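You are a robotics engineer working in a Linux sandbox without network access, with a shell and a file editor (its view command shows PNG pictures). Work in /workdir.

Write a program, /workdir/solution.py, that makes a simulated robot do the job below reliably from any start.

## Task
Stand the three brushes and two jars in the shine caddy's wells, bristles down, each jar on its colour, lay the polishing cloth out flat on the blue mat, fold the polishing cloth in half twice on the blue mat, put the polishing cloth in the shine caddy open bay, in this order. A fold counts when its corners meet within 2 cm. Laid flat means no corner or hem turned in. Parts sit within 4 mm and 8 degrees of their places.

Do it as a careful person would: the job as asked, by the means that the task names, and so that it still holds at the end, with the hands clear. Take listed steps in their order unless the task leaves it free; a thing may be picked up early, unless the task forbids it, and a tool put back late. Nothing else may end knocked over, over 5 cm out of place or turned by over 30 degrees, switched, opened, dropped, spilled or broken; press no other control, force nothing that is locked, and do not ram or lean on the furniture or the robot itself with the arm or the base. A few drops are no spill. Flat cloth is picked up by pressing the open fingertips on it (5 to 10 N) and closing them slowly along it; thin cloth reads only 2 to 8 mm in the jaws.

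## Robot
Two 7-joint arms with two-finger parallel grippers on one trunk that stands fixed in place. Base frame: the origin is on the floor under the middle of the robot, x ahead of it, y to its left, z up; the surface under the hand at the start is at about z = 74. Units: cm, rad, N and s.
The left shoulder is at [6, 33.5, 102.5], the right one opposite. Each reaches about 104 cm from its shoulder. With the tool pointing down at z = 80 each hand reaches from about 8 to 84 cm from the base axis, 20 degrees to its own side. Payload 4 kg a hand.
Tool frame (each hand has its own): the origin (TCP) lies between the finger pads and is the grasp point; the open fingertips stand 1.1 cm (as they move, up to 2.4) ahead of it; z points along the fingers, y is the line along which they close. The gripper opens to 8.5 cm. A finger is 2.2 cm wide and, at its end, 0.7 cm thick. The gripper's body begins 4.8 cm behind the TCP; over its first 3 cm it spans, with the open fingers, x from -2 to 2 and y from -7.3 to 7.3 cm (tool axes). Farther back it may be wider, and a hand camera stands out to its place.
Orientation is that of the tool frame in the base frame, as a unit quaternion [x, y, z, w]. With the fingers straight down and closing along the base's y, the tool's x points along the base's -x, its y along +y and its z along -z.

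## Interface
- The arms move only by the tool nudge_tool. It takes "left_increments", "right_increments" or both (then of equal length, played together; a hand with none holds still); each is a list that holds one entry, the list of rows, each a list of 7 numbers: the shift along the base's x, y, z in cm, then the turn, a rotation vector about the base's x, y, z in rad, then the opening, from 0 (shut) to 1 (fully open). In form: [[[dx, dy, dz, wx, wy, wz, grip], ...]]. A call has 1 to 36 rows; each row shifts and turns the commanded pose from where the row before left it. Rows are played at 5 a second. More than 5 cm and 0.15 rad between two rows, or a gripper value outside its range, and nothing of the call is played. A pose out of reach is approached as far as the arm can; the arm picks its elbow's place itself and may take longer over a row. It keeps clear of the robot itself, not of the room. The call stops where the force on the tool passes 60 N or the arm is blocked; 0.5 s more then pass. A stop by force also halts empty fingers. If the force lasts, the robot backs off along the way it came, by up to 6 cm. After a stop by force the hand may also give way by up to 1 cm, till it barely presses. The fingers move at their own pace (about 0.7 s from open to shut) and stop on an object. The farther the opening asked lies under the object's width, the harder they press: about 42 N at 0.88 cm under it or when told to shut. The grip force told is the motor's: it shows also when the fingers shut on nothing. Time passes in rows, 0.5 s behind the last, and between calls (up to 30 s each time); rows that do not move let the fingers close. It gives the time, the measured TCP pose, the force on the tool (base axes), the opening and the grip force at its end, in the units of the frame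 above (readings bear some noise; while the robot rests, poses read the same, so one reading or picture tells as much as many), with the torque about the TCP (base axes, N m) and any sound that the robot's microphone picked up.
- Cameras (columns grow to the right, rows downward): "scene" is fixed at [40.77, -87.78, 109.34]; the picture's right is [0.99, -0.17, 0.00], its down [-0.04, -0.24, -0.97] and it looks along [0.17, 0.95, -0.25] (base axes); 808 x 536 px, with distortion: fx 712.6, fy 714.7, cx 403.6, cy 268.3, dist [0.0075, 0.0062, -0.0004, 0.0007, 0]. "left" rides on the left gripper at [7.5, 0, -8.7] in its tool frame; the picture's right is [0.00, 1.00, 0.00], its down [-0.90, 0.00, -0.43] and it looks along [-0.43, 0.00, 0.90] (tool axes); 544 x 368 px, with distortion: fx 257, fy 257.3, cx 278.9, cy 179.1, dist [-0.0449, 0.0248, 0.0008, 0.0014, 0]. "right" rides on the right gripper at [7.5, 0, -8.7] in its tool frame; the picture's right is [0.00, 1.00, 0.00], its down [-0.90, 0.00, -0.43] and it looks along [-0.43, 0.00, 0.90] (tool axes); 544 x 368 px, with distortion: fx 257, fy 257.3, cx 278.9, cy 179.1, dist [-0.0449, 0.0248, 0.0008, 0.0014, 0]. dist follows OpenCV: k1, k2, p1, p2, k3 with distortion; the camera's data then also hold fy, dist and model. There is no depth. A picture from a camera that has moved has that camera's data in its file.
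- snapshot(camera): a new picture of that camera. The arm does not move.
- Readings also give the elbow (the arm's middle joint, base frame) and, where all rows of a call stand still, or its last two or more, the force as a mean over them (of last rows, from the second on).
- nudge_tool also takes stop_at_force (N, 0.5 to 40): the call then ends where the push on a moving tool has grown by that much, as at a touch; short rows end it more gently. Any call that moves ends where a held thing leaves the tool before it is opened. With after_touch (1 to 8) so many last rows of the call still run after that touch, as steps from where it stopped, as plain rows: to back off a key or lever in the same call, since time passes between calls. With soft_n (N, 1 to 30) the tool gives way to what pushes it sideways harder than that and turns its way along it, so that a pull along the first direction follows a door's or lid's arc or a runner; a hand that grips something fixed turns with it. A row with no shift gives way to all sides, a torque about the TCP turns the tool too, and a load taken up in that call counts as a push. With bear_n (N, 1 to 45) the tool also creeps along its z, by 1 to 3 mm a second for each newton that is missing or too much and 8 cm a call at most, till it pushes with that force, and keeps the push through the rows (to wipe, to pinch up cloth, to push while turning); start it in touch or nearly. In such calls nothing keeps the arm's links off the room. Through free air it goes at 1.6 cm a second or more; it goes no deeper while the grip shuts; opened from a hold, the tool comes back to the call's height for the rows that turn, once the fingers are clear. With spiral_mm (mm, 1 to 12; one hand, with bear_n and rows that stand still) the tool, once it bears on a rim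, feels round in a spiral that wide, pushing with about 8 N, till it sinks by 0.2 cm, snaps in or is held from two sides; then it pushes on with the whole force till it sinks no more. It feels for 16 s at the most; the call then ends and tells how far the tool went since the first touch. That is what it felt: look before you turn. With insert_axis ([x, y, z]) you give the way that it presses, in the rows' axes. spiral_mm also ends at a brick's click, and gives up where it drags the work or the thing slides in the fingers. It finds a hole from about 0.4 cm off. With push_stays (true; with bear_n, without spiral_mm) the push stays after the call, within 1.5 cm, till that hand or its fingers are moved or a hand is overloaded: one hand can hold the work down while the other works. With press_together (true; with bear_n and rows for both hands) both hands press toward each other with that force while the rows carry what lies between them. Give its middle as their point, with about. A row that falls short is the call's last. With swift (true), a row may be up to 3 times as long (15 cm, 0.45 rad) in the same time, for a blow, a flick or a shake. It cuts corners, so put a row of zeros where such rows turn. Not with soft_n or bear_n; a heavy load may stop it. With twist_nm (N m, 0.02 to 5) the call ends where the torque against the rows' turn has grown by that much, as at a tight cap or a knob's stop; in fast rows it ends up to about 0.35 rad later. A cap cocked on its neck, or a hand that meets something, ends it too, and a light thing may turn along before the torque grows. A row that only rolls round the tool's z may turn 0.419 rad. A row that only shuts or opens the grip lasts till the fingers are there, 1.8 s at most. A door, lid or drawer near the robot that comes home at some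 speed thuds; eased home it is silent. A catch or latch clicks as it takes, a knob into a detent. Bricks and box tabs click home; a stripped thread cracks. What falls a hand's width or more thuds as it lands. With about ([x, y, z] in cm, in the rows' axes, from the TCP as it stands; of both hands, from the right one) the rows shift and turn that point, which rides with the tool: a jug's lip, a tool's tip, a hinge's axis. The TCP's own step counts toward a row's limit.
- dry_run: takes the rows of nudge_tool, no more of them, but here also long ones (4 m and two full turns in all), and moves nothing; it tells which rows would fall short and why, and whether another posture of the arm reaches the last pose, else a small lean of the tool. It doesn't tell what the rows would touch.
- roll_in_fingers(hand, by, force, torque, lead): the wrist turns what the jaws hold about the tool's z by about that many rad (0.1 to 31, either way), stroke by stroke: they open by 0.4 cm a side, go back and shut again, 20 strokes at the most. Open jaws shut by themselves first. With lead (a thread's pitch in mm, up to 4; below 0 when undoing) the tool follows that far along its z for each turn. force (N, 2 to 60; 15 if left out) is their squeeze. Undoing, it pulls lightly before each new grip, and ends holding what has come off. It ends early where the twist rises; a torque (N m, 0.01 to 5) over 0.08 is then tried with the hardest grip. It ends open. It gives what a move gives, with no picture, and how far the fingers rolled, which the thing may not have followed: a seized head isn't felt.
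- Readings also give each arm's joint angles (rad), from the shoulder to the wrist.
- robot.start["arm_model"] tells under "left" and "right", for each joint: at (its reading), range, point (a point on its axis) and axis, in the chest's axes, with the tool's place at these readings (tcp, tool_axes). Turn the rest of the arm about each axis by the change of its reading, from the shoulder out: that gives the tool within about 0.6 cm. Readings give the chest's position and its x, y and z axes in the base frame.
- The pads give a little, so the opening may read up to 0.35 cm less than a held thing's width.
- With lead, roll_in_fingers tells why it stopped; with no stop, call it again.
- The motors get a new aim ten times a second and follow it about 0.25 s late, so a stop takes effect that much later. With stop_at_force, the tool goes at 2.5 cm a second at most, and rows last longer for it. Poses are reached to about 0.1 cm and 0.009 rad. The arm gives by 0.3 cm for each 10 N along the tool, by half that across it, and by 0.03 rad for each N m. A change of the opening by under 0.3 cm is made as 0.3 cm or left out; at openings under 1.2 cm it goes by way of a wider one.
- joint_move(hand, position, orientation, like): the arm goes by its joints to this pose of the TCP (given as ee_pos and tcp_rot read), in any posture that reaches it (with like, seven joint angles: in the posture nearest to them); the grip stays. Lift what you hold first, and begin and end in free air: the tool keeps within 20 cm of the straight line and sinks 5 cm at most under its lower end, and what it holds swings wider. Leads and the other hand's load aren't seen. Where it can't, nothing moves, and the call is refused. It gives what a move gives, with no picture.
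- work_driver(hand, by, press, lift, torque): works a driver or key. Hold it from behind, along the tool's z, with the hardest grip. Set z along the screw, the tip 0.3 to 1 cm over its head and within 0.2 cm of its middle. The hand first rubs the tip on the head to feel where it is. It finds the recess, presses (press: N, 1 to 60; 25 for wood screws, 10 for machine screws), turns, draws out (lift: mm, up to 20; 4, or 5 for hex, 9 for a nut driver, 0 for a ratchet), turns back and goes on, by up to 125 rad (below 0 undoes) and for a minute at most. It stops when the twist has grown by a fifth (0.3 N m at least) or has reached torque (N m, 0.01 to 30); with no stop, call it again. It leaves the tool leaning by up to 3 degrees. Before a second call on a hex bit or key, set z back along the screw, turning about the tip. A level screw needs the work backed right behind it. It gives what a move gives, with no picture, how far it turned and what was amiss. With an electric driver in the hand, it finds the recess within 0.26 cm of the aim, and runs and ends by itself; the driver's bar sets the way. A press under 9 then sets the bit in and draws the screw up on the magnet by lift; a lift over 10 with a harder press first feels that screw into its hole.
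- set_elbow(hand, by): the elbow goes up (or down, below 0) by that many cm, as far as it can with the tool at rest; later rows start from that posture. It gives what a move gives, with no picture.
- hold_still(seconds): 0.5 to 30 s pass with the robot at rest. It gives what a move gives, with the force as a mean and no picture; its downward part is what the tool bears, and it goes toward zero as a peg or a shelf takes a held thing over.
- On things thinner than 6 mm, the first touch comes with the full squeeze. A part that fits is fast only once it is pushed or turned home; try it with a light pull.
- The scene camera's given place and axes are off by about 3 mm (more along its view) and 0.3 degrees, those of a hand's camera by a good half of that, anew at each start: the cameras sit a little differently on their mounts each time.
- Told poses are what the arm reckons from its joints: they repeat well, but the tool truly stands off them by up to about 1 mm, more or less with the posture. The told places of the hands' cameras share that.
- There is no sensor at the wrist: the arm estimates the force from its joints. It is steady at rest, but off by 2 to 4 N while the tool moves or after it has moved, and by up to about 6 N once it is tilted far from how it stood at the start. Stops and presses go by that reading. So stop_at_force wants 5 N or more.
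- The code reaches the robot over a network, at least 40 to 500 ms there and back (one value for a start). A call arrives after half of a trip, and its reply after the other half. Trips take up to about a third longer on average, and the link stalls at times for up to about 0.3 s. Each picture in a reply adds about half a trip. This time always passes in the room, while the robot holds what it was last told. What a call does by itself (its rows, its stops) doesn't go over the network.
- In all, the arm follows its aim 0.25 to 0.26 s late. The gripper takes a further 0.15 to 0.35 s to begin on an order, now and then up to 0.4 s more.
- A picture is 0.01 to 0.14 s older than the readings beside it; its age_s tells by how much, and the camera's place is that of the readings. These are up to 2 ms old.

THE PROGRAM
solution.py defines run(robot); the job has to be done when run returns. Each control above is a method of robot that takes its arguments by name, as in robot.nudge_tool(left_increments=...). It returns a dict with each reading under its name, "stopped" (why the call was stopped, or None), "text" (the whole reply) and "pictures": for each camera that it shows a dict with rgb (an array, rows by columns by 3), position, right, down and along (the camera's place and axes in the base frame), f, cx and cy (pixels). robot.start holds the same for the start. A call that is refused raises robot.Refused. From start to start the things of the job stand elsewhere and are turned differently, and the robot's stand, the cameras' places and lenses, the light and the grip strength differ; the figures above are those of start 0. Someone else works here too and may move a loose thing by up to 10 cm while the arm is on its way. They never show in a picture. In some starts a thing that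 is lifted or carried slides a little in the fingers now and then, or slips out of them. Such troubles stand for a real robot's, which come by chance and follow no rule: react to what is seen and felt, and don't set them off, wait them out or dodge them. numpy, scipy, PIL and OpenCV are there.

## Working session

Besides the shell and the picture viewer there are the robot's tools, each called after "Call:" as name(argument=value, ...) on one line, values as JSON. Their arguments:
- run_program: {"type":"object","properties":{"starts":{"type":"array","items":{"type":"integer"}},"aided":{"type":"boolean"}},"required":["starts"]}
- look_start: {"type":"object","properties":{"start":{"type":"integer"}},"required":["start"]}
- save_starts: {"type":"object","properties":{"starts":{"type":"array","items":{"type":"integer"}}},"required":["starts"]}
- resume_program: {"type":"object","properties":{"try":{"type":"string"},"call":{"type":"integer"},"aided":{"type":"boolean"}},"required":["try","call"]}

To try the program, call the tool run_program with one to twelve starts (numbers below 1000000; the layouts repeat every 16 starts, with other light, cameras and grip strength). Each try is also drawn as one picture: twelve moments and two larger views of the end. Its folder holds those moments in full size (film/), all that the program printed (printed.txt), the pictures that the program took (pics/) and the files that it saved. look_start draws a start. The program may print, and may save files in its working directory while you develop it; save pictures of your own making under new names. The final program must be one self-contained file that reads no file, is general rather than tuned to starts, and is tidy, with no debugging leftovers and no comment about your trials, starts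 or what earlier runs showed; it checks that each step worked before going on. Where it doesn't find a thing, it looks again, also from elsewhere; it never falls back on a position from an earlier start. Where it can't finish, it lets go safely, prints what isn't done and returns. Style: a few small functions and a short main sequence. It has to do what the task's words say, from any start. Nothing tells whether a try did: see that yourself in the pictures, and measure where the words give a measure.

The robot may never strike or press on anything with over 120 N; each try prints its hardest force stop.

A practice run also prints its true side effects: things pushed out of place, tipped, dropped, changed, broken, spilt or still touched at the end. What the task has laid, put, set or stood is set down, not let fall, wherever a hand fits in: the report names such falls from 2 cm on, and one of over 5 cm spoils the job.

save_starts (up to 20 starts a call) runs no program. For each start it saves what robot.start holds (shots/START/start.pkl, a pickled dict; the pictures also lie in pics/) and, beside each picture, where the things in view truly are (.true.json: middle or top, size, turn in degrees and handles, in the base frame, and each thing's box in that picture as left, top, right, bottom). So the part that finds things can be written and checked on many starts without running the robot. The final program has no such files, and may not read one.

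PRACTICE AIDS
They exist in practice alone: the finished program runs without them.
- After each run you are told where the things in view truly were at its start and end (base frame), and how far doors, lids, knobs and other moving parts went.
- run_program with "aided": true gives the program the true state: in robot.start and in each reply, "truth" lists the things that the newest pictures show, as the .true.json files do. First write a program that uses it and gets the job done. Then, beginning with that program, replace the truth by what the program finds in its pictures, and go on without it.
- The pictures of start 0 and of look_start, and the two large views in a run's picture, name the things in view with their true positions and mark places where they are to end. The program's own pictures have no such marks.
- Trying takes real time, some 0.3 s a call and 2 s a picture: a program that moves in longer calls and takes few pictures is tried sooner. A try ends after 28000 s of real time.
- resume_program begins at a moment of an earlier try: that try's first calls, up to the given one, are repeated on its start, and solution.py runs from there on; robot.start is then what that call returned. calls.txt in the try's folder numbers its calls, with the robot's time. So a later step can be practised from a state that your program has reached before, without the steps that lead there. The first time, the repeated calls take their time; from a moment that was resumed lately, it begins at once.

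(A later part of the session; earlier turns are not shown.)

```bash
cd /workdir && cat src/shapes.py src/parts.py
```

```text
# ---------------------------------------------------------------- finding rigid things by their edges
# A pose is (x, y, z of the foot, yaw). An edge point is (u, v, normal u, normal v, lowest and highest height);
# its normal points to the side where the thing's tint is weaker.

def circle(u, v, radius, low, high, sign=1):
    return [[*([u, v] + radius * heading(a)), *(sign * heading(a)), low, high] for a in range(0, 360, 12)]


def oblong(u, v, long, wide, low, high, sign=1):
    across, along = (np.linspace(0.6 - size / 2, size / 2 - 0.6, 6 + int(1.5 * size)) for size in (wide, long))
    return ([[u + s * long / 2, v + t, s * sign, 0, low, high] for s in (1, -1) for t in across]
            + [[u + t, v + s * wide / 2, 0, s * sign, low, high] for s in (1, -1) for t in along])


def leaning(profile, tilt):
    """Edges, seen from above, of a round thing given as (height, radius) that leans along u; and its middle's height."""
    heights = np.linspace(profile[0][0], profile[-1][0], 60)
    rings = [[[*(np.interp(h, *np.transpose(profile)) * heading(a)), h - heights.mean()] for a in range(0, 360, 6)] for h in heights]
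    points = Rotation.from_euler("y", tilt, degrees=True).apply(np.vstack(rings))
    middle, cells = -points[:, 2].min(), np.round(points[:, :2] / 0.05).astype(np.int32) + 120
    mask = np.zeros((240, 240), np.uint8)
    for ring in cells.reshape(60, -1, 2):
        cv2.fillConvexPoly(mask, ring, 1)
    mask = cv2.morphologyEx(mask, cv2.MORPH_CLOSE, disc(3))
    rim = (cv2.findContours(mask, cv2.RETR_EXTERNAL, cv2.CHAIN_APPROX_NONE)[0][0][:, 0] - 120) * 0.05
    edges = []
    for spot, step in zip(rim[::6], (np.roll(rim, -4, 0) - np.roll(rim, 4, 0))[::6]):
        away = np.linalg.norm(points[:, :2] - spot, axis=1)
        near = points[away < away.min() + 0.04, 2] + middle
        edges.append([*spot, *unit([-step[1], step[0]]), near.min(), near.max()])
    return edges, middle


def axes_of(pose):
    return np.array([heading(pose[3]), heading(pose[3] + 90)])


def spot_on(pose, u, v):
    return pose[:2] + np.array([u, v]) @ axes_of(pose)


class Shape:
    """The edges of a thing, and the mix of colour channels in which they show."""

    def __init__(self, tint, edges, contrast, cell, yaws=(0,)):
        self.tint, self.edges = np.array(tint, np.float32), np.array(edges)
        self.contrast, self.cell, self.yaws = contrast, cell, yaws

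    def shade(self, rgb):
        return np.log(rgb.astype(np.float32) + 12) @ self.tint

    def slopes(self, plan):
        """How the tint falls off across a map, with weak edges damped and strong ones levelled."""
        down, across = np.gradient(-cv2.GaussianBlur(self.shade(plan.rgb), (0, 0), 1.0))
        return np.array([across, down]) / (np.hypot(across, down) + self.contrast / 6)

    def search(self, picture, foot, low, high, count=1):
        """The likeliest poses of the thing, standing on the level foot between the corners low and high."""
        heights = np.round(self.edges[:, 4:].sum(1) / self.cell / 10) * self.cell * 5
        plans = {height: Plan(picture, foot + height, low, high, self.cell) for height in set(heights)}
        slopes = {height: self.slopes(plan) for height, plan in plans.items()}
        half = int(np.linalg.norm(self.edges[:, :2], axis=1).max() / self.cell) + 1
        scores = []
        for yaw in self.yaws:
            scores.append(0)
            for height, slope in slopes.items():
                edges, axes = self.edges[heights == height], axes_of([0, 0, 0, yaw])
                column, row = np.round(edges[:, :2] @ axes / self.cell).astype(int).T + half
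                for layer, weights in zip(slope, (edges[:, 2:4] @ axes).T):
                    kernel = np.zeros((2 * half + 1, 2 * half + 1), np.float32)
                    np.add.at(kernel, (row, column), weights)
                    scores[-1] += cv2.filter2D(layer, -1, kernel, borderType=cv2.BORDER_CONSTANT)
        best, turn, xy = np.max(scores, 0), np.argmax(scores, 0), plans[heights[0]].xy
        poses = []
        for _ in range(count):
            cell = np.unravel_index(np.argmax(best), best.shape)
            poses.append(np.array([*xy[cell], foot, self.yaws[turn[cell]]]))
            best[np.linalg.norm(xy - xy[cell], axis=2) < 2] = -np.inf
        return poses

    def fit(self, picture, pose, reach=0.5, level=False):
        """The pose that best explains the edges near a guess, and the share of the edge points that agree."""
        pose = np.array(pose, float)
        for span in (reach, 0.6 * reach, 0.2, 0.15, 0.15):
            arm, normal = self.edges[:, :2] @ axes_of(pose), self.edges[:, 2:4] @ axes_of(pose)
            outward = np.sum((pose[:2] + arm - picture["position"][:2]) * normal, axis=1)
            z = pose[2] + np.where(outward < 0, self.edges[:, 4], self.edges[:, 5])
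            steps = np.arange(-span - 0.1, span + 0.101, 0.02)
            xy = (pose[:2] + arm)[:, None] + steps[:, None] * normal[:, None]
            shade = cv2.GaussianBlur(self.shade(sample(picture, np.dstack([xy, 0 * xy[..., 0] + z[:, None]]))), (9, 1), 2)
            drop = shade[:, :-10] - shade[:, 10:]
            offset, weight = steps[5 + np.argmax(drop, 1)], np.clip(drop.max(1) / self.contrast, 0, 1)
            rates = np.column_stack([normal, outward / (picture["position"][2] - z) * (not level), np.radians(
                arm[:, 0] * normal[:, 1] - arm[:, 1] * normal[:, 0]) * (len(self.yaws) > 1)])
            change = least_squares(lambda d: np.r_[weight * (rates @ d - offset), 0.1 * d], np.zeros(4),
                                   loss="cauchy", f_scale=span / 4).x
            pose += change
        return pose, np.mean((weight > 0.5) & (np.abs(rates @ change - offset) < 0.09))

    def find(self, picture, feet, middle, count=1, half=(27, 20)):
        """Fitted poses with their agreement, the best first and no two at one place."""
        low, high = np.subtract(middle[:2], half), np.add(middle[:2], half)
        fits = [self.fit(picture, pose, 3 * self.cell) for foot in feet for pose in self.search(picture, foot, low, high, count)]
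        found = []
        for pose, agreement in sorted(fits, key=lambda fit: -fit[1]):
            if all(np.linalg.norm(pose[:2] - other[:2]) > 2.5 for other, _ in found):
                found.append((pose, agreement))
        return found


JAR_WELLS, DAUBER_WELLS, BRUSH_SLOT = [(7.4, 5.6), (14.6, 5.6)], [(14.6, -0.2), (7.4, -0.2)], (11.0, -6.0)
BAY_MIDDLE, BAY_LONG, BAY_WIDE = -6.65, 21.3, 16.8
CADDY_HEIGHT, CADDY_FLOOR = 2.8, 0.8

CADDY = Shape([1, 0, -0.6], oblong(0, 0, 36, 18.2, 2.8, 2.8) + oblong(*BRUSH_SLOT, 10.2, 3.8, 2.8, 2.8, -1)
              + sum((circle(*well, 2.5, 2.8, 2.8, -1) for well in JAR_WELLS), [])
              + sum((circle(*well, 1.6, 2.8, 2.8, -1) for well in DAUBER_WELLS), []), 0.1, 0.3, range(-90, 91, 2))
JAR = Shape([0, 1, 0], circle(0, 0, 1.93, 4.2, 4.2) + circle(0, 0, 1.68, 4.2, 4.2, -1), 0.08, 0.08)
DAUBER = Shape([0, 1, 0], circle(0, 0, 1.5, 1.5, 2.6) + circle(0, 0, 0.87, 7.0, 7.0), 0.1, 0.1)
BRUSH = Shape([1, -2, 1], oblong(0, 0, 10, 3.6, 2.2, 3.5), 0.15, 0.2, range(-90, 90, 4))


def tipped_shapes(tint, profile, tilts, contrast):
    """(shape, tilt, height of the middle) of a round thing at each of the tilts."""
    outlines = [leaning(profile, tilt) for tilt in tilts]
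    return [(Shape(tint, edges, contrast, 0.2, range(-180, 180, 12) if tilt % 180 else (0,)), tilt, middle)
            for tilt, (edges, middle) in zip(tilts, outlines)]


TIPPED_JARS = tipped_shapes([0, 0, -1], [(0, 2.4), (4.2, 2.4)], (40, 90, 180), 0.3)
TIPPED_DAUBERS = tipped_shapes([0, 1, 0], [(1.45, 1.5), (2.7, 1.5), (3.3, 0.75), (6.4, 0.78), (7.1, 0.87), (7.6, 0.7), (7.8, 0.3)],
                               (25, 50, 75, 98), 0.1)


# ---------------------------------------------------------------- standing the parts in the caddy

Part = namedtuple("Part", "name shape tipped height discs radius width grip sure")
JAR_PART = Part("jar", JAR, TIPPED_JARS, 4.2, [0], 2.4, 4.8, 4.6, 0.7)
BRUSH_PART = Part("shine brush", BRUSH, [], 4.0, [-3.4, 0, 3.4], 2.0, 3.6, 4.6, 0.55)
DAUBER_PART = Part("dauber brush", DAUBER, TIPPED_DAUBERS, 7.8, [0], 1.5, 1.75, 7.2, 0.58)
GRIP_LEAN = 35
HOVER = TABLE + 12.5


def look_down(arms, spot, z, yaw=0, lean=25, gap=OPEN):
    """A picture by the right hand from straight above the spot."""
    turn = aim(yaw, lean)
    arms.move({"right": (at(arms.place["right"], max(arms.place["right"][2], HOVER)),)},
              {"right": (at(spot[:2] - turn.apply(CAMERA)[:2], z), turn, gap)}, rest=1)
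    return arms.look("right")


def view_caddy(arms, near=None):
    """The caddy's pose and a picture from above it."""
    for spot in [near] * (near is not None) + list(np.array([(69.0, -22), (66, -36), (66, -6)])):
        picture = look_down(arms, spot, TABLE + 24)
        caddy, agreement = CADDY.find(picture, [TABLE], spot, half=(30, 30))[0]
        if np.linalg.norm(caddy[:2] - spot[:2]) > 4 and agreement > 0.3:
            picture = look_down(arms, caddy, TABLE + 24)
            caddy, agreement = CADDY.fit(picture, caddy, 0.8)
        print("## caddy", caddy, round(agreement, 2))
        if agreement > 0.35:
            return caddy, picture
    raise Failed("the caddy was not found")


def centre_camera(arms, caddy):
    """Corrects the right camera's sideways place so that it sees the jaws on either side of the TCP."""
    picture, turn = look_down(arms, spot_on(caddy, 16, 0), TABLE + 20, caddy[3], gap=3), arms.turn["right"]
    across, edges = np.arange(0.7, 2.3, 0.01), []
    for side in (1, -1):
        grid = [[x, side * y, tip_ahead(3) - 0.1] for x in np.arange(-0.7, 0.8, 0.1) for y in across]
        shade = np.log(sample(picture, (arms.tcp("right") + turn.apply(grid)).reshape(15, -1, 3))[..., 0] + 12.0).mean(0)
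        edges.append(side * across[5 + np.argmax(shade[:-10] - shade[10:])])
    print("## jaws", edges)
    arms.camera_shift["right"] -= np.mean(edges)


def views_around(arms, caddy, picture):
    """The picture in hand, then pictures from other places around the caddy."""
    yield picture
    for shift in ((6, 10), (6, -10), (-12, 8), (-12, -8)):
        yield look_down(arms, caddy[:2] + shift, TABLE + 24)


def redness(picture, spot, z):
    colours = sample(picture, [[at(spot[:2] + 1.3 * heading(a), z) for a in range(0, 360, 10)]])[0] + 4.0
    return np.percentile(colours[:, 0] / colours[:, 2], 70)


def place_of(caddy, well):
    """The pose of a part that stands in the well."""
    return np.array([*spot_on(caddy, *well), caddy[2] + CADDY_FLOOR, caddy[3]])


def apart(pose, others, distance):
    return all(np.linalg.norm(pose[:2] - other[:2]) > distance for other in others)


def upright_parts(picture, caddy, part, seated):
    """Poses of the parts of one kind that stand upright outside the wells given as seated."""
    found = part.shape.find(picture, caddy[2] + np.array([0.5, CADDY_HEIGHT]), caddy, 4)
    print("##  ", part.name, [(pose.round(1).tolist(), round(agreement, 2)) for pose, agreement in found[:3]])
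    return [pose for pose, agreement in found
            if agreement > part.sure and apart(pose, [place_of(caddy, well) for well in seated], 2.0)]


def is_seated(picture, caddy, part, well):
    pose, agreement = part.shape.fit(picture, place_of(caddy, well), 0.3, level=True)
    print("## seated?", part.name, pose - place_of(caddy, well), round(agreement, 2))
    return agreement > 0.75 * part.sure and np.linalg.norm(pose[:2] - spot_on(caddy, *well)) < 0.35


def grip_part(arms, part, place, turn, gap):
    """Comes down on the place with open fingers and shuts them."""
    arms.move({"right": (at(place, max(HOVER, place[2] + 3)), turn, gap)})
    if not arms.move({"right": (place,)}, step=0.6, stop_at_force=6) and arms.tcp("right")[2] > place[2] + 0.8:
        raise Failed(f"the fingers met something on their way to the {part.name}")
    arms.move({"right": (None, None, 0)}, rest=1)
    print("## width", arms.width("right"))
    if arms.width("right") < part.width - 0.7:
        raise Failed(f"the {part.name} was missed")


def take_part(arms, part, pose, yaw):
    """Looks at an upright part from close by and grips it."""
    gap = part.width + 1.8
    pose, agreement = part.shape.fit(look_down(arms, pose, HOVER, yaw, GRIP_LEAN, gap + 1), pose, 0.8)
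    print("## close", pose, round(agreement, 2), true_pose(arms, pose))
    if agreement < 0.7 * part.sure:
        raise Failed(f"the {part.name} has been moved")
    grip_part(arms, part, pose[:3] + part.grip * UP, aim(pose[3] if part is BRUSH_PART else yaw, GRIP_LEAN), gap)


def bring(arms, part, *legs, **options):
    """A move after which the right hand must still hold the part."""
    arms.move(*({"right": leg} for leg in legs), **options)
    if arms.width("right") < 0.3 * part.width or "left the tool" in arms.reading["text"]:
        raise Failed(f"the {part.name} slipped out of the fingers")


def carry_level(part, pose, caddy, well, others):
    """The lowest level for the part's foot at which it clears the caddy and the other parts on its way."""
    corner = spot_on(caddy, 1, well[1])
    way = np.vstack([np.linspace(pose[:2], corner, 20), np.linspace(corner, spot_on(caddy, *well), 10)])
    way = np.vstack([way + u * heading(caddy[3]) for u in part.discs])
    tops = [place[2] + other.height + 0.8 for other, place in others for u in other.discs
            if np.linalg.norm(way - spot_on(place, u, 0), axis=1).min() < part.radius + other.radius + 0.7]
    return max([caddy[2] + CADDY_HEIGHT + 1.4, pose[2] + 1.5] + tops)


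def sight_well(arms, part, caddy, well, z):
    """Holds the part short of its well; the poses of the caddy and of the part as one picture shows them."""
    for _ in range(3):
        bring(arms, part, (at(spot_on(caddy, 1, well[1]), z), aim(caddy[3], GRIP_LEAN)), ease=True, rest=1, step=3)
        picture = arms.look("right")
        seen, agreement = CADDY.fit(picture, caddy, 0.6)
        if agreement > 0.3:
            break
        caddy = CADDY.find(picture, [TABLE], caddy, half=(30, 30))[0][0]
    else:
        raise Failed("the wells are not in sight")
    held, part_seen = np.array([*arms.tcp("right") - part.grip * UP, caddy[3]]), 0
    if part is not DAUBER_PART:
        held, part_seen = part.shape.fit(picture, held, 0.6)
    print("## held", held, round(part_seen, 2), true_pose(arms, held), "caddy", round(agreement, 2), true_pose(arms, seen, 1))
    return seen, held


def seat_part(arms, part, caddy, well, level):
    """Carries the held part over its well, lines it up by sight and lowers it in; True if it went in."""
    z = level + part.grip
    bring(arms, part, (at(arms.place["right"], z),), ease=True, step=1.5)
    caddy, held = sight_well(arms, part, caddy, well, z)
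    goal = place_of(caddy, well)[:3] + arms.place["right"] - held[:3]
    turn = aim(angles(arms.turn["right"])[0] + (caddy[3] - held[3]) * (part is BRUSH_PART), GRIP_LEAN)
    bring(arms, part, (at(goal, z), turn), (goal + 3.2 * UP,), ease=True, step=3)
    bring(arms, part, (goal - 0.5 * UP,), step=0.25, stop_at_force=6)
    print("## lowered", arms.tcp("right") - goal, arms.force("right"))
    if arms.tcp("right")[2] > goal[2] + 1.3:
        bring(arms, part, (), rest=1, bear_n=8, spiral_mm=4, insert_axis=[0, 0, -1])
        print("## spiral", arms.tcp("right") - goal, arms.force("right"))
    return arms.tcp("right")[2] < goal[2] + 1.3


def set_in_bay(arms, part, caddy, others, turn):
    """Lowers the held part on to the freest spot of the bay."""
    def room(spot):
        return min([9] + [np.linalg.norm(spot_on(caddy, *spot) - spot_on(pose, u, 0)) for other, pose in others for u in other.discs])
    spot = spot_on(caddy, *max([(u, v) for u in (-10.5, -7, -3.5) for v in (0, -3.5, 3.5)], key=room))
    bring(arms, part, (at(arms.place["right"], HOVER + 1),), (at(spot, HOVER + 1), turn), ease=True, step=3)
    bring(arms, part, (at(spot, caddy[2] + CADDY_FLOOR + 0.5),), step=0.4, stop_at_force=5)


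def release_part(arms):
    if arms.gap["right"] == 0:
        arms.move({"right": (None, None, min(arms.width("right") + 1.3, OPEN))}, rest=1)
    arms.move({"right": (at(arms.place["right"], max(arms.place["right"][2], HOVER)),)}, step=2)


def find_tipped(picture, caddy, part, middle, half, taken):
    """(agreement, pose, tilt, height of the middle) of what looks most like a part that has tipped over."""
    wells = [place_of(caddy, well) for well in JAR_WELLS]
    return max([(0, None, 0, 0)] + [(agreement, pose, tilt, height) for shape, tilt, height in part.tipped
                for pose, agreement in shape.find(picture, [caddy[2] + CADDY_FLOOR], middle, 4, half)
                if apart(pose, taken, 3) and apart(pose, wells, 1.5)], key=lambda found: found[0])


def stand_up(arms, part, caddy, pose, others):
    """Grips a tipped part across its axis, turns it upright as far as the arm allows and sets it in the bay."""
    agreement, pose, tilt, height = find_tipped(look_down(arms, pose, HOVER + 3), caddy, part, pose, (9, 9), [p for _, p in others])
    print("## tipped", agreement, pose, tilt, height, truth(arms, part.name))
    if agreement < 0.5:
        raise Failed(f"the {part.name} is not to be made out")
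    yaw = wrap(pose[3], 180)
    by = min(tilt, 98) * (1 if abs(wrap(pose[3])) <= 90 or part is JAR_PART and tilt >= 90 else -1)
    lean = np.clip(20 - by / 2, -22, 60)
    place = at(pose, max(pose[2] + height, caddy[2] + CADDY_FLOOR + 2.3))
    if not reaches("right", at(place, HOVER), aim(yaw, lean)):
        lean, by = GRIP_LEAN, 0
    grip_part(arms, part, place, aim(yaw, lean), part.width + 2.2)
    set_in_bay(arms, part, caddy, others, aim(0, lean + by))


def next_step(arms, caddy, picture, jobs, seated):
    """Seats the first part that stands ready, else stands one up that has tipped over."""
    todo = [(part, well) for part, well in jobs if well not in seated]
    for picture in views_around(arms, caddy, picture):
        loose = [(part, pose) for part in {part.name: part for part, _ in todo}.values()
                 for pose in upright_parts(picture, caddy, part, seated)]
        others = loose + [(part, place_of(caddy, well)) for part, well in jobs if well in seated]
        for part, well in todo:
            poses = [pose for kind, pose in loose if kind is part and (part is not JAR_PART or
                     (redness(picture, pose, pose[2] + part.height) > 1.3) == (well == jobs[-2][1]))]
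            if poses:
                pose = min(poses, key=lambda pose: pose[1])
                others = [other for other in others if other[1] is not pose]
                level = max(carry_level(part, pose, caddy, well, others), (caddy[2] + 7) * (len(loose) < len(todo)))
                take_part(arms, part, pose, caddy[3])
                if seat_part(arms, part, caddy, well, level):
                    return seated.append(well)
                return set_in_bay(arms, part, caddy, others, arms.turn["right"])
        for part, _ in todo:
            agreement, pose = find_tipped(picture, caddy, part, caddy, (27, 20), [pose for _, pose in others])[:2]
            if agreement > 0.55:
                return stand_up(arms, part, caddy, pose, others)
    raise Failed(f"the {todo[0][0].name} was not found")


def stand_parts(arms):
    """Stands the brushes and jars in their wells, in an order that leaves room for the fingers."""
    caddy, _ = view_caddy(arms)
    centre_camera(arms, caddy)
    caddy, picture = view_caddy(arms, caddy)
    black, brown = sorted(JAR_WELLS, key=lambda well: redness(picture, place_of(caddy, well), caddy[2] + CADDY_FLOOR))
    jobs = [(DAUBER_PART, DAUBER_WELLS[0]), (BRUSH_PART, BRUSH_SLOT), (DAUBER_PART, DAUBER_WELLS[1]),
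            (JAR_PART, brown), (JAR_PART, black)]
    seated = []
    for _ in range(20):
        try:
            next_step(arms, caddy, picture, jobs, seated)
        except Failed as trouble:
            print("## trouble", trouble)
        release_part(arms)
        if len(seated) == len(jobs):
            picture = look_down(arms, spot_on(caddy, 9, 0), TABLE + 20)
            caddy = CADDY.fit(picture, caddy, 0.6)[0]
            seated = [well for part, well in jobs if is_seated(picture, caddy, part, well)]
            if len(seated) == len(jobs):
                return caddy
        caddy, picture = view_caddy(arms, caddy)
    raise Failed("not all parts stand in their wells")
```

```bash
cd /workdir && cat src/cloth.py; cat dev/dbg.py dev/lib.py
```

```text
# ---------------------------------------------------------------- seeing the cloth

CLOTH_LONG, CLOTH_SHORT = 33.0, 25.7
FAR, NEAR = np.array([1.0, 0.0]), np.array([-1.0, 0.0])
RING = np.array([heading(a) for a in range(0, 360, 4)])


class Mat:
    """The blue mat: the middle of its free part and the y of its left edge."""

    def __init__(self, middle, left):
        self.middle, self.left = np.array(middle, float), left

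    def above(self, ahead, aside, height):
        return at(self.middle + [ahead, aside], MAT + height)


class Cloth:
    """The cloth as one picture from above shows it."""

    def __init__(self, picture, mat, z=MAT + 0.15):
        self.plan = Plan(picture, z, mat.middle - [24, 34], (mat.middle[0] + 26, mat.left + 2))
        self.mask = green(self.plan.rgb)
        found = self.plan.outlines(self.mask, 8)
        if not found:
            raise Failed("the cloth is not in sight")
        self.outline, self.rims = found[0], np.vstack(found)

    def around(self, tips, radius):
        """Which points of a ring around each tip lie on the cloth."""
        return self.plan.lookup(self.mask, np.asarray(tips)[..., None, :] + radius * RING)

    def inward(self, tip):
        return unit(RING[self.around(tip, 3.0)].sum(0))

    def tip_along(self, way, near=None):
        """The farthest point along a direction, of the whole outline or of its part near a spot."""
        part = self.outline if near is None else self.rims[np.linalg.norm(self.rims - near, axis=1) < 4]
        if not len(part):
            raise Failed("the cloth's corner is not where it was")
        return part[np.argmax(part @ way)]

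    def flaws(self, tips):
        """How unlike a lone, square corner the cloth looks at these tips; about 0.3 for a true one."""
        shade = np.log(cv2.GaussianBlur(self.plan.rgb[..., 1].astype(np.float32) + 10, (0, 0), 1.3))
        lines = np.hypot(*np.gradient(shade, self.plan.cell)) * cv2.erode(self.mask.astype(np.uint8), disc(4))
        lines = cv2.dilate(cv2.blur(lines, (4, 4)), disc(35))
        shape = sum(np.abs(self.around(tips, radius).mean(-1) - 0.26) for radius in (1.5, 3.0, 4.5))
        return 3 * shape + self.plan.lookup(lines, tips)

    def corner(self, ahead, aside):
        return self.tip_along(np.array([ahead, aside], float))


def park(hand, mat):
    """Beside the mat, looking across it."""
    return [50, mat.middle[1] + 30 * SIDE[hand], 102], aim(-30 * SIDE[hand], 30), OPEN


def survey(arms, hand, spot, height=36):
    """A picture from above the spot with the fingers out of the way."""
    yaw = np.clip(bearing(spot - shoulder(hand)[:2]), -20, 20)
    arms.move({hand: (at(spot - 0.36 * height * heading(yaw), MAT + height), aim(yaw, 30), OPEN)})
    return arms.look(hand)


def find_mat(arms):
    for spot in ([70, 8], [66, 16], [66, -2]):
        plan = Plan(survey(arms, "left", np.array(spot, float)), MAT, (42, -35), (100, 50), 0.2)
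        for outline in plan.outlines(blue(plan.rgb), 300):
            size = np.ptp(outline, axis=0)
            print("mat", outline.min(0), outline.max(0))
            if 33 < size[0] < 41 and 26 < size[1] < 41:
                side = outline[np.abs(outline[:, 1] - outline[:, 1].max()) < 3]
                right = max(outline[np.abs(outline[:, 0] - x) < 1][:, 1].min() for x in side[:, 0].min() + np.array([3, 8]))
                return Mat([(side[:, 0].min() + side[:, 0].max()) / 2, (side[:, 1].max() + right) / 2], side[:, 1].max())
    raise Failed("the blue mat was not found")


def look_at_cloth(arms, mat):
    arms.move({"right": park("right", mat)})
    return Cloth(survey(arms, "left", mat.middle), mat)


# ---------------------------------------------------------------- handling the cloth

def tcp_over(spot, turn, gap):
    """TCP at which the lowest part of the fingertips meets the mat at the spot."""
    across, along = turn.apply([1, 0, 0]), turn.apply(UP)
    place = at(spot, MAT) - tip_ahead(gap) * along + 1.1 * np.clip(across[2] / 0.4, -1, 1) * across
    place[2] = MAT - tip_ahead(gap) * along[2] + 1.1 * abs(across[2])
    return place


def pinch_turn(hand, spot, along, slack=30):
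    """A turn of the tool that reaches the spot and closes across the given direction, or None."""
    options = []
    for off in range(-slack, slack + 1, 5):
        for yaw in wrap(bearing(along) + off + np.array([0, 180])):
            lean = least_lean(hand, [at(spot, MAT + 11)], yaw)
            if lean is not None and -110 < SIDE[hand] * yaw < 75:
                options.append((lean + 0.7 * abs(off) + 0.05 * abs(yaw), yaw, lean))
    return aim(*min(options)[1:]) if options else None


def pinch(arms, hand, spot, turn, gap, press=0.1):
    """Presses the open fingertips on the cloth and closes them along it; True if they hold cloth."""
    place = tcp_over(spot, turn, gap)
    arms.move({hand: (place + 1.0 * UP, turn, gap)})
    arms.move({hand: (place - 0.8 * UP,)}, step=0.3, stop_at_force=5)
    print("   touch", round(arms.tcp(hand)[2] - place[2], 2))
    arms.move({hand: (arms.place[hand] - press * UP,)}, {hand: (None, None, 0)}, rest=1)
    arms.move({hand: (arms.place[hand] + (0.5 + press) * UP,)})
    return holds_cloth(arms, hand)


def holds_cloth(arms, hand):
    return arms.gap[hand] == 0 and arms.width(hand) > 0.05


def take_tip(arms, hand, mat, tip, inward, turn=None):
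    """Looks at the tip from close by, then pinches it."""
    turn = pinch_turn(hand, tip, inward) if turn is None else turn
    if turn is None:
        raise Failed("the cloth lies out of reach")
    for inset, gap in ((1.3, 3.2), (1.7, 3.6), (2.2, 4.2)):
        arms.move({hand: (None, None, gap)}, {hand: (tcp_over(tip + inset * inward, turn, gap) + 9 * UP, turn)})
        cloth = Cloth(arms.look(hand), mat)
        tip = cloth.tip_along(-inward, tip)
        print("   tip", tip.round(1), inward.round(2), cloth.inward(tip), angles(turn).round())
        if pinch(arms, hand, tip + inset * unit(inward + cloth.inward(tip)), turn, gap):
            return
    raise Failed("the cloth could not be pinched")


def carry(arms, *legs, **options):
    """A move after which the shut hands must still hold the cloth."""
    arms.move(*legs, **options)
    if any(arms.gap[hand] == 0 and not holds_cloth(arms, hand) for hand in HANDS):
        raise Failed("the cloth slipped out of the fingers")


def let_go(arms, hands, gap=4.5):
    arms.move({hand: (None, None, gap) for hand in hands}, rest=1)
    arms.move({hand: (arms.place[hand] + 12 * UP,) for hand in hands})


def abreast(centre, span, lean, yaw=25):
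    """Both hands side by side, their fingertips this far apart around the centre."""
    turns = {hand: aim(-yaw * SIDE[hand], lean) for hand in HANDS}
    return {hand: (centre + [0, SIDE[hand] * span / 2, 0] - tip_ahead(0) * turn.apply(UP), turn)
            for hand, turn in turns.items()}


def fingertips(arms, hand):
    return arms.tcp(hand) + tip_ahead(0) * arms.turn[hand].apply(UP)


def stretch(arms, centre, slack_span, full_span):
    """Brings both hands side by side and draws them apart until the cloth is taut; the span reached."""
    carry(arms, abreast(centre, slack_span, 40), ease=True)
    carry(arms, abreast(centre, full_span, 40), step=0.4, stop_at_force=5)
    return np.linalg.norm(fingertips(arms, "left") - fingertips(arms, "right"))


def trail(arms, hand, mat):
    """Lets the cloth hang from one hand and draws it over the mat, so that its lowest corner trails."""
    side = SIDE[hand]
    carry(arms, {hand: (arms.place[hand] + 15 * UP,), OTHER[hand]: park(OTHER[hand], mat)})
    carry(arms, {hand: (mat.above(-15, -9 * side, 44), aim(-45 * side, 45))}, ease=True, rest=4)
    carry(arms, {hand: (mat.above(1, 0, 31),)}, {hand: (mat.above(16, 9 * side, 15), aim(-40 * side, 42))}, step=2)
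    return unit([31, 18 * side])


def set_down(arms, mat):
    """Lays whatever the hands still hold on the mat and opens them."""
    holders = [hand for hand in HANDS if holds_cloth(arms, hand)][:1]
    others = [hand for hand in HANDS if hand not in holders]
    arms.move({hand: (None, None, 4.5) for hand in others}, rest=1)
    arms.move({hand: (at(arms.place[hand], max(arms.place[hand][2], MAT + 20)),) for hand in others})
    for hand in holders:
        try:
            if arms.place[hand][2] > MAT + 17:
                trail(arms, hand, mat)
            carry(arms, {hand: (at(arms.place[hand], MAT + 4),)}, step=2)
        except Failed:
            pass
        let_go(arms, [hand])


# ---------------------------------------------------------------- laying the cloth out

def take_neatest_corner(arms, mat, cloth):
    for tip in cloth.outline[np.argsort(cloth.flaws(cloth.outline))]:
        hand = "left" if tip[1] > mat.middle[1] - 4 else "right"
        if pinch_turn(hand, tip, cloth.inward(tip)) is not None:
            print("## neatest", tip, cloth.flaws(tip))
            arms.move({OTHER[hand]: park(OTHER[hand], mat)})
            take_tip(arms, hand, mat, tip, cloth.inward(tip))
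            return hand
    raise Failed("the cloth lies out of reach")


def take_diagonal(arms, mat, holder):
    """From one corner in a hand to two opposite corners, one in each hand."""
    for _ in range(3):
        way, taker = trail(arms, holder, mat), OTHER[holder]
        yaw = -45 * SIDE[taker]
        arms.move({taker: (mat.above(-7, 0, 24) - at(8 * heading(yaw), 0), aim(yaw, 28), OPEN)})
        cloth = Cloth(arms.look(taker), mat)
        tip = cloth.tip_along(-way)
        length = np.linalg.norm(fingertips(arms, holder) - at(tip, MAT))
        mark(arms, f"trailed {length:.1f} flaws {cloth.flaws(tip):.2f}")
        if length < 27:
            raise Failed("the cloth hangs doubled")
        take_tip(arms, taker, mat, tip, cloth.inward(tip))
        span = stretch(arms, mat.above(2, 0, 25), min(length, 31), 43)
        mark(arms, f"diagonal {span:.1f}")
        if span > 35:
            return span
        arms.move({holder: (None, None, 4.0)}, rest=1)
        holder = taker
    raise Failed("the cloth does not open")


def take_short_edge(arms, mat, span):
    """From the diagonal to the two corners of a short edge, one in each hand."""
    carry(arms, abreast(mat.above(15, 0, 20), span - 2, 42), ease=True, rest=2)
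    carry(arms, abreast(mat.above(0, 0, 9), span - 3, 42), abreast(mat.above(-13, 0, 4), 28, 45), step=2)
    mark(arms, "laid diagonal")
    tip = max((Cloth(arms.look(hand), mat).tip_along(FAR) for hand in HANDS), key=lambda tip: tip[0])
    free = "right" if tip[1] > mat.middle[1] else "left"
    let_go(arms, [free])
    cloth = Cloth(survey(arms, free, mat.middle + [0, 3 * SIDE[free]], 26), mat)
    tip = cloth.tip_along(FAR, tip)
    take_tip(arms, free, mat, tip, cloth.inward(tip))
    mark(arms, "took side")


def take_end(arms, mat, cloth, end):
    """Pinches both corners of the near (-1) or far (1) end of the cloth."""
    for hand in HANDS:
        tip, inward = cloth.corner(end, SIDE[hand]), -unit([end, SIDE[hand]])
        arms.move({OTHER[hand]: park(OTHER[hand], mat)} if hand == "left" else {hand: (None,)})
        take_tip(arms, hand, mat, tip, inward, pinch_turn(hand, tip, inward, 0 if end < 0 else 45))
    mark(arms, f"took end {end}")


def lay(arms, mat, end):
    """Lets the cloth hang from a short edge and lays it out, finishing at the near (-1) or far (1) end."""
    span = stretch(arms, mat.above(-6, 0, 35), 19, 27)
    mark(arms, f"edge {span:.1f}")
    if not 17 < span < 26:
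        raise Failed("the hands do not hold a short edge")
    span = min(span - 0.5, CLOTH_SHORT - 2.2)
    if end < 0:
        carry(arms, abreast(mat.above(17, 0, 33), span, 48), ease=True, rest=4)
        carry(arms, abreast(mat.above(2, 0, 19), span, 30), abreast(mat.above(-11, 0, 4.5), span, 10, 40),
              abreast(mat.above(-15.5, 0, 0.4), span, 0, 45), step=1.5)
    else:
        carry(arms, abreast(mat.above(-16, 0, 33), span, 20), ease=True, rest=4)
        carry(arms, abreast(mat.above(-2, 0, 19), span, 35, 15), abreast(mat.above(11, 0, 5), span, 35, 0),
              abreast(mat.above(15, 0, 1.5), span, 36, 0), step=2)
    mark(arms, f"laid {end}")
    let_go(arms, HANDS)


def lies_flat(cloth):
    box = cv2.minAreaRect(cloth.outline.astype(np.float32))
    short, long = sorted(box[1])
    missing = [np.linalg.norm(cloth.outline - corner, axis=1).min() for corner in cv2.boxPoints(box)]
    print("## flat?", np.round(box[0], 1), round(short, 1), round(long, 1), round(box[2]), np.round(missing, 1), round(area(cloth.outline)))
    return long > CLOTH_LONG - 1.2 and short > CLOTH_SHORT - 1.2 and max(missing) < 1.3 and area(cloth.outline) > 0.95 * CLOTH_LONG * CLOTH_SHORT


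def spread(arms, mat):
    """Opens the cloth and lays it flat with its long sides pointing away from the robot."""
    for _ in range(12):
        cloth = look_at_cloth(arms, mat)
        mark(arms, "look")
        if lies_flat(cloth):
            return cloth
        flaws = {end: max(cloth.flaws(cloth.corner(end, side)) for side in (1, -1)) for end in (-1, 1)}
        print("## flaws", flaws)
        end = -1 if flaws[-1] < max(0.8, flaws[1]) else 1
        try:
            if area(cloth.outline) > 0.68 * CLOTH_LONG * CLOTH_SHORT and flaws[end] < 1.2:
                take_end(arms, mat, cloth, end)
                lay(arms, mat, end)
            else:
                take_short_edge(arms, mat, take_diagonal(arms, mat, take_neatest_corner(arms, mat, cloth)))
                lay(arms, mat, 1)
        except Failed as trouble:
            print("## trouble", trouble)
            set_down(arms, mat)
    raise Failed("the cloth could not be laid flat")

# ---- debugging
import time, pickle
_log = open('log.txt', 'w')
def print(*a):
    _log.write(' '.join(map(str, a)) + '\n'); _log.flush()
np.set_printoptions(precision=2, suppress=True, legacy='1.25')
class Spy:
    def __init__(s, robot):
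        s.r = robot; s.n = 0; s.Refused = robot.Refused; s.start = robot.start; s.truth = robot.start.get('truth', []); s.t0 = time.time()
        if 'left_ee_pos' not in s.start: s.start = robot.hold_still(seconds=0.5)
    def __getattr__(s, name):
        def call(**kw):
            L = getattr(s.r, name)(**kw); s.n += 1
            s.truth = L.get('truth', [])
            if name == 'snapshot':
                print(f"[{s.n}] snap {kw['camera']}")
            elif 'time_s' in L:
                hs = [h for h in ('left', 'right') if h + '_increments' in kw]
                print(f"[{s.n}] t={L['time_s']}/{time.time()-s.t0:.0f}{' STOP' if L['stopped'] else ''}", *[f"{h[0]} p={L[h+'_ee_pos']} a={angles(Rotation.from_quat(L[h+'_tcp_rot'])).round().astype(int).tolist()} f={L[h+'_ft_force']} gap={L[h+'_finger_gap']} e={np.round(L[h+'_elbow']).astype(int).tolist()} q={np.round(L[h+'_joint angles'],1).tolist()}" for h in hs])
                extra = [l[:120] for l in L['text'].split('\n') if not l.startswith(('time_s', 'left_', 'right_', 'chest', 'left joints', 'right joints')) and 'as much as was asked' not in l]
                if extra: print('   !!', extra)
            return L
        return call
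def truth(arms, name):
    return [t for t in arms.robot.truth if t['name'] == name]
def mark(arms, text, snap=True):
    if snap and 'truth' in arms.robot.r.start: arms.look('scene')
    t = truth(arms, 'polishing cloth')
    if not t: return print('##', text)
    c = np.array(t[0]['own_corners'])
    tips = {h: arms.tcp(h) + 1.6 * arms.turn[h].apply(UP) for h in HANDS if arms.gap[h] == 0}
    near = {h[0]: (int(np.argmin(np.linalg.norm(c - p, axis=1))), round(float(np.min(np.linalg.norm(c - p, axis=1))), 1)) for h, p in tips.items()}
    print('##', text, near, c.tolist(), 'open', t[0]['lies_open'], 'top', t[0]['top_z'], 'edges', np.linalg.norm(c - np.roll(c, -1, 0), axis=1).round(1))
def resume(robot):
    arms = Arms(Spy(robot))
    for h in HANDS: arms.gap[h] = 0 if arms.width(h) < 1 else min(OPEN, arms.width(h))
    return arms
def meet(arms):
    c = np.array(truth(arms, 'polishing cloth')[0]['own_corners'])
    print('## meet', [(f'{i}{j}', round(float(np.linalg.norm(c[i] - c[j])), 1)) for i in range(4) for j in range(i) if np.linalg.norm(c[i] - c[j]) < 8], str(c.tolist()).replace('[[', '(').replace(']]', ')'))
def true_pose(arms, pose, caddy=0):
    names = ('shine caddy',) if caddy else ('black cream jar', 'brown cream jar', 'dauber brush', 'shine brush')
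    ts = [t for t in arms.robot.truth if t['name'] in names]
    if not ts: return ''
    t = min(ts, key=lambda t: np.linalg.norm(pose[:2] - t['centre'][:2]))
    return f"err {pose[:3] - [*t['centre'][:2], t['foot_top_z'][0]]} yaw {wrap(pose[3] - t['yaw'], 90):.1f} tilt {t['tilt']}"
def look_box(arms, mat):
    c = look_at_cloth(arms, mat)
    print('## box', cv2.minAreaRect(c.outline.astype(np.float32)))
    mark(arms, 'end'); meet(arms)
    return c
def tips_at(points, turns):
    return {h: (points[h] - 2.4 * turns[h].apply(UP), turns[h]) for h in HANDS}
def edge_pinch(arms, hand, edge, inward, turn, gap, k, press=0.2):
    place = tcp_over(edge + (gap / 2 - 0.4) * inward, turn, gap)
    arms.move({hand: (place + 4 * UP, turn, gap)}, {hand: (place + 1.0 * UP,)})
    arms.move({hand: (place - 0.8 * UP,)}, step=0.3, stop_at_force=5)
    print("##   touch", round(arms.tcp(hand)[2] - place[2], 2))
    p = arms.place[hand] - press * UP
    legs = [{hand: (p,)}] + [{hand: (p + at(inward, 0) * k * (gap - g) / 2, None, g)} for g in np.arange(gap - 0.5, 1.3, -0.5)]
    arms.move(*legs, {hand: (p + at(inward, 0) * k * gap / 2, None, 0)}, rest=1)
    print('##  closed', arms.width(hand), arms.force(hand), arms.reading['time_s'])
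    arms.move({hand: (arms.place[hand] + 0.6 * UP,)})
    return holds_cloth(arms, hand)
```

```bash
cd /workdir && cat mk.sh r.sh lg.sh pl.sh; cat dev/cad.py; cat dev/p3.py dev/p1.py; echo ------; cat dev/e2.py; echo -----; cat dev/e12.py; echo; echo ------; cat dev/e6.py; ls; ls tries 2>/dev/null | tail -5
```

```text
#!/bin/bash
cd /workdir; cat src/motion.py src/vision.py src/shapes.py $(ls src/parts.py 2>/dev/null) src/cloth.py dev/dbg.py ${1:-dev/e1.py} > solution.py; python3 -c "import solution" ; rm -f log.txt; date
#!/bin/bash
cd /workdir; R=$(ls -d runs/* | tail -1); echo $R; grep -v '^\[.*snap' $R/log.txt | grep -e '^##' -e '!!' ${2:+-e "$2"} | grep -v "as far as the arm can: row 1'" | sed -E 's/^## meet (\[[^]]*\]).*/   meet \1/; s/ top [0-9.]+//; s/, approached as far as the arm can//' | tr -d "'" | cut -c1-200 | tail -${1:-30}
#!/bin/bash
for r in /workdir/runs/$1*; do echo "== $(basename $r) $(grep -o 't=[0-9./]*' $r/log.txt | tail -1)"; grep -e '^##' -e '!!' $r/log.txt | sed -E 's/\[\[.*\]\]//; s/top [0-9.]+ //; s/^## //; s/ +/ /g; s/, approached as far as the arm can: row [0-9]+ \(row [0-9]+//; s/(!!.{50}).*/\1/' | tr -d "'" | uniq | cut -c1-${2:-130} | head -${3:-40}; done
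#!/bin/bash
for r in /workdir/runs/$1*; do echo "== $(basename $r) $(grep -o 't=[0-9./]*' $r/log.txt | tail -1)"; grep -e '^## lowered' -e '^## spiral' -e '^## trouble' -e FAILED -e '!!' -e '^## tipped' -e '^## jaws' -e '^## seated' -e '^## drop' $r/log.txt | grep -v 'left the tool' | sed -E 's/ +/ /g; s/## lowered \[[^ ]* ?[^ ]* [^ ]* ([^]]*)\].*/L\1/; s/## seated\? (.).*\] /\1/; s/## //; s/(tipped.{110}).*/\1/; s/([0-9]\.[0-9][0-9])[0-9]+/\1/g' | cut -c1-150 | tr '\n' ';'; echo; done
import sys,glob,os,json; sys.path[:0]=['.','dev']
exec(open('src/motion.py').read()+open('src/vision.py').read())
from load import *; from mont import *
def cases(pat='031_*'):
    for r in sorted(glob.glob('runs/'+pat)):
        T=json.load(open(r+'/truth.json')); fs=sorted(f for f in glob.glob(r+'/pics/*right.png') if '000_' not in f)
        yield r,[load(f) for f in fs],T
def get(T,name): return [x for x in T if x['name']==name]
_play = Arms.play
_state = {'on': False}
def play(self, rows, **options):
    own = rows.get('right', [])
    if _state['on'] and self.gap['right'] == 0 and own and not options and np.abs(np.array(own)[:, :2]).sum() > 3 and _rng.random() < 0.35:
        k = _rng.integers(0, len(own) - 1); w = self.width('right')
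        rows = {'right': [[*r[:6], r[6] if i < k else (w + 1.5) / OPEN] for i, r in enumerate(own[:k + 4])]}
        _play(self, rows); self.robot.hold_still(seconds=1); self.look('right')
        print('## drop', round(w, 1), [(t['name'][:5], t['tilt'], t['centre']) for t in self.robot.truth if t['name'] in ('black cream jar', 'brown cream jar', 'dauber brush', 'shine brush') and t['tilt'] > 3])
        raise Failed('dropped')
    return _play(self, rows, **options)
Arms.play = play
_seat = seat_part
def seat_part(*a):
    _state['on'] = True
    try: return _seat(*a)
    finally: _state['on'] = False
def run(robot):
    global _rng
    _rng = np.random.default_rng(int(robot.start['left_ee_pos'][1] * 1000) % 9999 + 1)
    arms = Arms(Spy(robot))
    arms.turn_cameras_up()
    arms.move({'left': ([50, 38, 102], aim(-30, 30))})
    try:
        stand_parts(arms)
    except Failed as trouble:
        print('## FAILED', trouble)
    arms.look('scene')
def run(robot):
    arms = Arms(Spy(robot))
    arms.turn_cameras_up()
    arms.move({'left': ([50, 38, 102], aim(-30, 30))})
    try:
        stand_parts(arms)
    except Failed as trouble:
        print('## FAILED', trouble)
    arms.look('scene')
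------
def take_near(arms, mat, lean, yaw, inset, gap):
    cloth = look_at_cloth(arms, mat)
    for hand in HANDS:
        tip, inward = cloth.corner(-1, SIDE[hand]), -unit([-1, SIDE[hand]])
        turn = aim(-yaw * SIDE[hand], lean)
        arms.move({hand: (None, None, gap)}, {hand: (tcp_over(tip + inset * inward, turn, gap) + 7 * UP - 3 * turn.apply(UP), turn)})
        tip = Cloth(arms.look(hand), mat).tip_along(-inward, tip)
        print('## pinch', pinch(arms, hand, tip + inset * inward, turn, gap))
    mark(arms, 'took')
def run(robot):
    arms = resume(robot)
    mat = Mat([70.8, 13], 31)
    lean, yaw = 50, 40
    take_near(arms, mat, lean, yaw, 1.3, 3.2)
    span = 22.8
    carry(arms, abreast(mat.above(0, 0, 25), span, 25, yaw), abreast(mat.above(8, 0, 37), span, 35, yaw), step=3)
    mark(arms, 'up')
    carry(arms, abreast(mat.above(19, 0, 36.5), span, 52, 30), ease=True, rest=4, step=2)
    mark(arms, 'far')
    carry(arms, abreast(mat.above(17.5, 0, 33), span, 48, 30), abreast(mat.above(2, 0, 17.2), span, 30, yaw), abreast(mat.above(-12, 0, 3.5), span, lean, yaw),
          abreast(mat.above(-15.6, 0, 1.2), span, lean, yaw), step=1.5)
    mark(arms, 'laid')
    arms.move({hand: (None, None, 5) for hand in HANDS}, rest=1)
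    mark(arms, 'opened')
    arms.move({hand: (arms.place[hand] - 5 * arms.turn[hand].apply(UP),) for hand in HANDS}, {hand: (arms.place[hand] + [-4, 0, 14],) for hand in HANDS})
    lies_flat(look_at_cloth(arms, mat))
    mark(arms, 'end')
-----
def look_box(arms, mat):
    c = look_at_cloth(arms, mat)
    print('## box', cv2.minAreaRect(c.outline.astype(np.float32)))
    mark(arms, 'end'); meet(arms)
    return c
def tips_at(points, turns):
    return {h: (points[h] - 2.4 * turns[h].apply(UP), turns[h]) for h in HANDS}
def edge_pinch(arms, hand, edge, inward, turn, gap, k, press=0.2):
    place = tcp_over(edge + (gap / 2 - 0.4) * inward, turn, gap)
    arms.move({hand: (place + 4 * UP, turn, gap)}, {hand: (place + 1.0 * UP,)})
    arms.move({hand: (place - 0.8 * UP,)}, step=0.3, stop_at_force=5)
    print("##   touch", round(arms.tcp(hand)[2] - place[2], 2))
    p = arms.place[hand] - press * UP
    legs = [{hand: (p,)}] + [{hand: (p + at(inward, 0) * k * (gap - g) / 2, None, g)} for g in np.arange(gap - 0.5, 1.3, -0.5)]
    arms.move(*legs, {hand: (p + at(inward, 0) * k * gap / 2, None, 0)}, rest=1)
    print('##  closed', arms.width(hand), arms.force(hand), arms.reading['time_s'])
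    arms.move({hand: (arms.place[hand] + 0.6 * UP,)})
    return holds_cloth(arms, hand)

def fold1(arms, mat):
    arms.raise_elbows()
    cloth = look_at_cloth(arms, mat)
    gap = 3.2
    spots = {}
    for h in HANDS:
        a, b = cloth.corner(1, SIDE[h]), cloth.corner(-1, SIDE[h])
        spots[h] = (a + b) / 2 - [0.4, 1.5 * SIDE[h]]
    T = lambda tilt: {h: aim(-90 * SIDE[h], 25, tilt * SIDE[h]) for h in HANDS}
    arms.move({h: (tcp_over(spots[h], T(0)[h], gap) + 8 * UP, T(0)[h], gap) for h in HANDS})
    arms.raise_elbows()
    for h in HANDS:
        print('## pinch', spots[h], pinch(arms, h, spots[h], T(0)[h], gap, 0.25), arms.width(h))
    mark(arms, 'took')
    span = np.linalg.norm(fingertips(arms, 'left') - fingertips(arms, 'right'))
    A = lambda x, z, tilt: tips_at({h: at([x, 12 + SIDE[h] * span / 2], MAT + z) for h in HANDS}, T(tilt))
    carry(arms, A(66, 18, 0), step=2)
    carry(arms, A(52.5, 18, -10), ease=True, rest=5, step=1.5)
    mark(arms, 'hang'); meet(arms)
    carry(arms, A(53.5, 15.3, -10), A(61.5, 8, -15), A(68, 3.2, -5), A(70.3, 1.8, -2), step=1.5)
    mark(arms, 'laid'); meet(arms)
    arms.move({hand: (None, None, 2.5) for hand in HANDS}, rest=1)
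    arms.move({hand: (arms.place[hand] + [0, 0, 4],) for hand in HANDS}, {hand: (arms.place[hand] + [-4, 8 * SIDE[hand], 16], aim(-60 * SIDE[hand], 25)) for hand in HANDS})
    return look_box(arms, mat)
def fold2(arms, mat, cloth):
    gap = 3.2
    mids = {e: (cloth.corner(e, 1) + cloth.corner(e, -1)) / 2 for e in (1, -1)}
    T = lambda tilt: {'right': aim(0, 25, tilt), 'left': aim(0, 47, tilt)}
    arms.move({'left': (tcp_over(mids[-1], T(0)['left'], gap) + [-3, 0, 7], T(0)['left'], gap)})
    arms.raise_elbows(['left'])
    near = Cloth(arms.look('left'), mat)
    o = near.rims[np.abs(np.abs(near.rims[:, 1] - mids[-1][1]) - 1.5) < 0.5]
    o = o[np.abs(o[:, 0] - mids[-1][0]) < 2]
    print('## mids', mids, 'hem', np.percentile(o[:, 0], [0, 50, 100]))
    spot = np.array([np.median(o[:, 0]) + 0.4, mids[-1][1]])
    print('## near', pinch(arms, 'left', spot, T(0)['left'], gap, 0.25), arms.width('left'))
    mark(arms, 'took near')
    spot = mids[1] - [1.6, 0]
    arms.move({'right': (tcp_over(spot, T(0)['right'], gap) + [0, -12, 10], T(0)['right'], gap)}, {'right': (tcp_over(spot, T(0)['right'], gap) + [0, 0, 5],)})
    print('## far', pinch(arms, 'right', spot, T(0)['right'], gap, 0.25), arms.width('right'))
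    mark(arms, 'took')
    held = {h: fingertips(arms, h) for h in HANDS}
    A = lambda y, z, tilt: tips_at({h: at([held[h][0], y], z + held[h][2] - 0.6) for h in HANDS}, T(tilt))
    carry(arms, A(12, 14, 15), step=2)
    carry(arms, A(15, 14, 18), ease=True, rest=5, step=1.5)
    mark(arms, 'hang'); meet(arms)
    carry(arms, A(14, 11.5, 20), A(7.5, 5.5, 22), A(2.5, 2.3, 22), A(0, 1.3, 22), step=1.5)
    mark(arms, 'laid'); meet(arms)
    arms.move({hand: (None, None, 2) for hand in HANDS}, rest=1)
    arms.move({hand: (arms.place[hand] + [0, -1, 3],) for hand in HANDS}, {hand: (arms.place[hand] + [0, 0, 14],) for hand in HANDS})
    return look_box(arms, mat)
def run(robot):
    arms = resume(robot)
    mat = Mat([70.8, 13], 31)
    fold2(arms, mat, fold1(arms, mat))

------
def take_corners(arms, mat, grips, inset, gap):
    cloth = look_at_cloth(arms, mat)
    spots = {}
    if list(grips)[0] == 'right': arms.move({'left': park('left', mat)})
    for hand, (ahead, aside, turn) in grips.items():
        tip, inward = cloth.corner(ahead, aside), -unit([ahead, aside])
        arms.move({hand: (None, None, gap)}, {hand: (tcp_over(tip + inset * inward, turn, gap) + 2 * UP - 8 * turn.apply(UP), turn)})
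        tip = Cloth(arms.look(hand), mat).tip_along(-inward, tip)
        spots[hand] = tip + inset * inward
        print('## pinch', tip, pinch(arms, hand, tip + inset * inward, turn, gap), arms.width(hand))
    mark(arms, 'took')
    return spots
def release(arms, mat):
    arms.move({hand: (None, None, 5) for hand in HANDS}, rest=1)
    arms.move({hand: (arms.place[hand] - 5 * arms.turn[hand].apply(UP),) for hand in HANDS}, {hand: (arms.place[hand] - 12 * arms.turn[hand].apply(UP) + 4 * UP,) for hand in HANDS})
    c = look_at_cloth(arms, mat)
    print('## box', cv2.minAreaRect(c.outline.astype(np.float32)))
    mark(arms, 'end'); meet(arms)
def fold2(arms, mat):
    spots = take_corners(arms, mat, {'left': (1, -1, aim(-45, 30)), 'right': (-1, -1, aim(45, 35))}, 1.8, 4.0)
    def A(y, h, l):
        turns = {'left': aim(-45, 30), 'right': aim(45, l)}
        return {k: (at([spots[k][0], y], MAT + h) - 2.4 * turns[k].apply(UP), turns[k]) for k in HANDS}
    yh = 6
    carry(arms, A(7, 15, 20), A(8, 27, 10), step=3)
    carry(arms, A(yh - 3, 27, 10), ease=True, rest=6, step=2)
    mark(arms, 'hang'); meet(arms)
    carry(arms, A(yh - 2.5, 24.5, 10), A(yh + 9, 13, 20), A(yh + 20, 6, 30), step=1.5)
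    mark(arms, 'dragged'); meet(arms)
    carry(arms, A(yh + 16, 10, 30), A(yh + 10, 9, 25), A(yh + 4, 4, 30), A(yh + 1.6, 1.4, 35), step=1.5)
    mark(arms, 'laid'); meet(arms)
    release(arms, mat)
def run(robot):
    arms = resume(robot)
    mat = Mat([70.8, 13], 31)
    fold2(arms, mat)
crop.py
dev
lg.sh
mk.sh
mont.py
pics
pl.sh
r.sh
runs
shots
show.py
solution.py
src
start0
v
```

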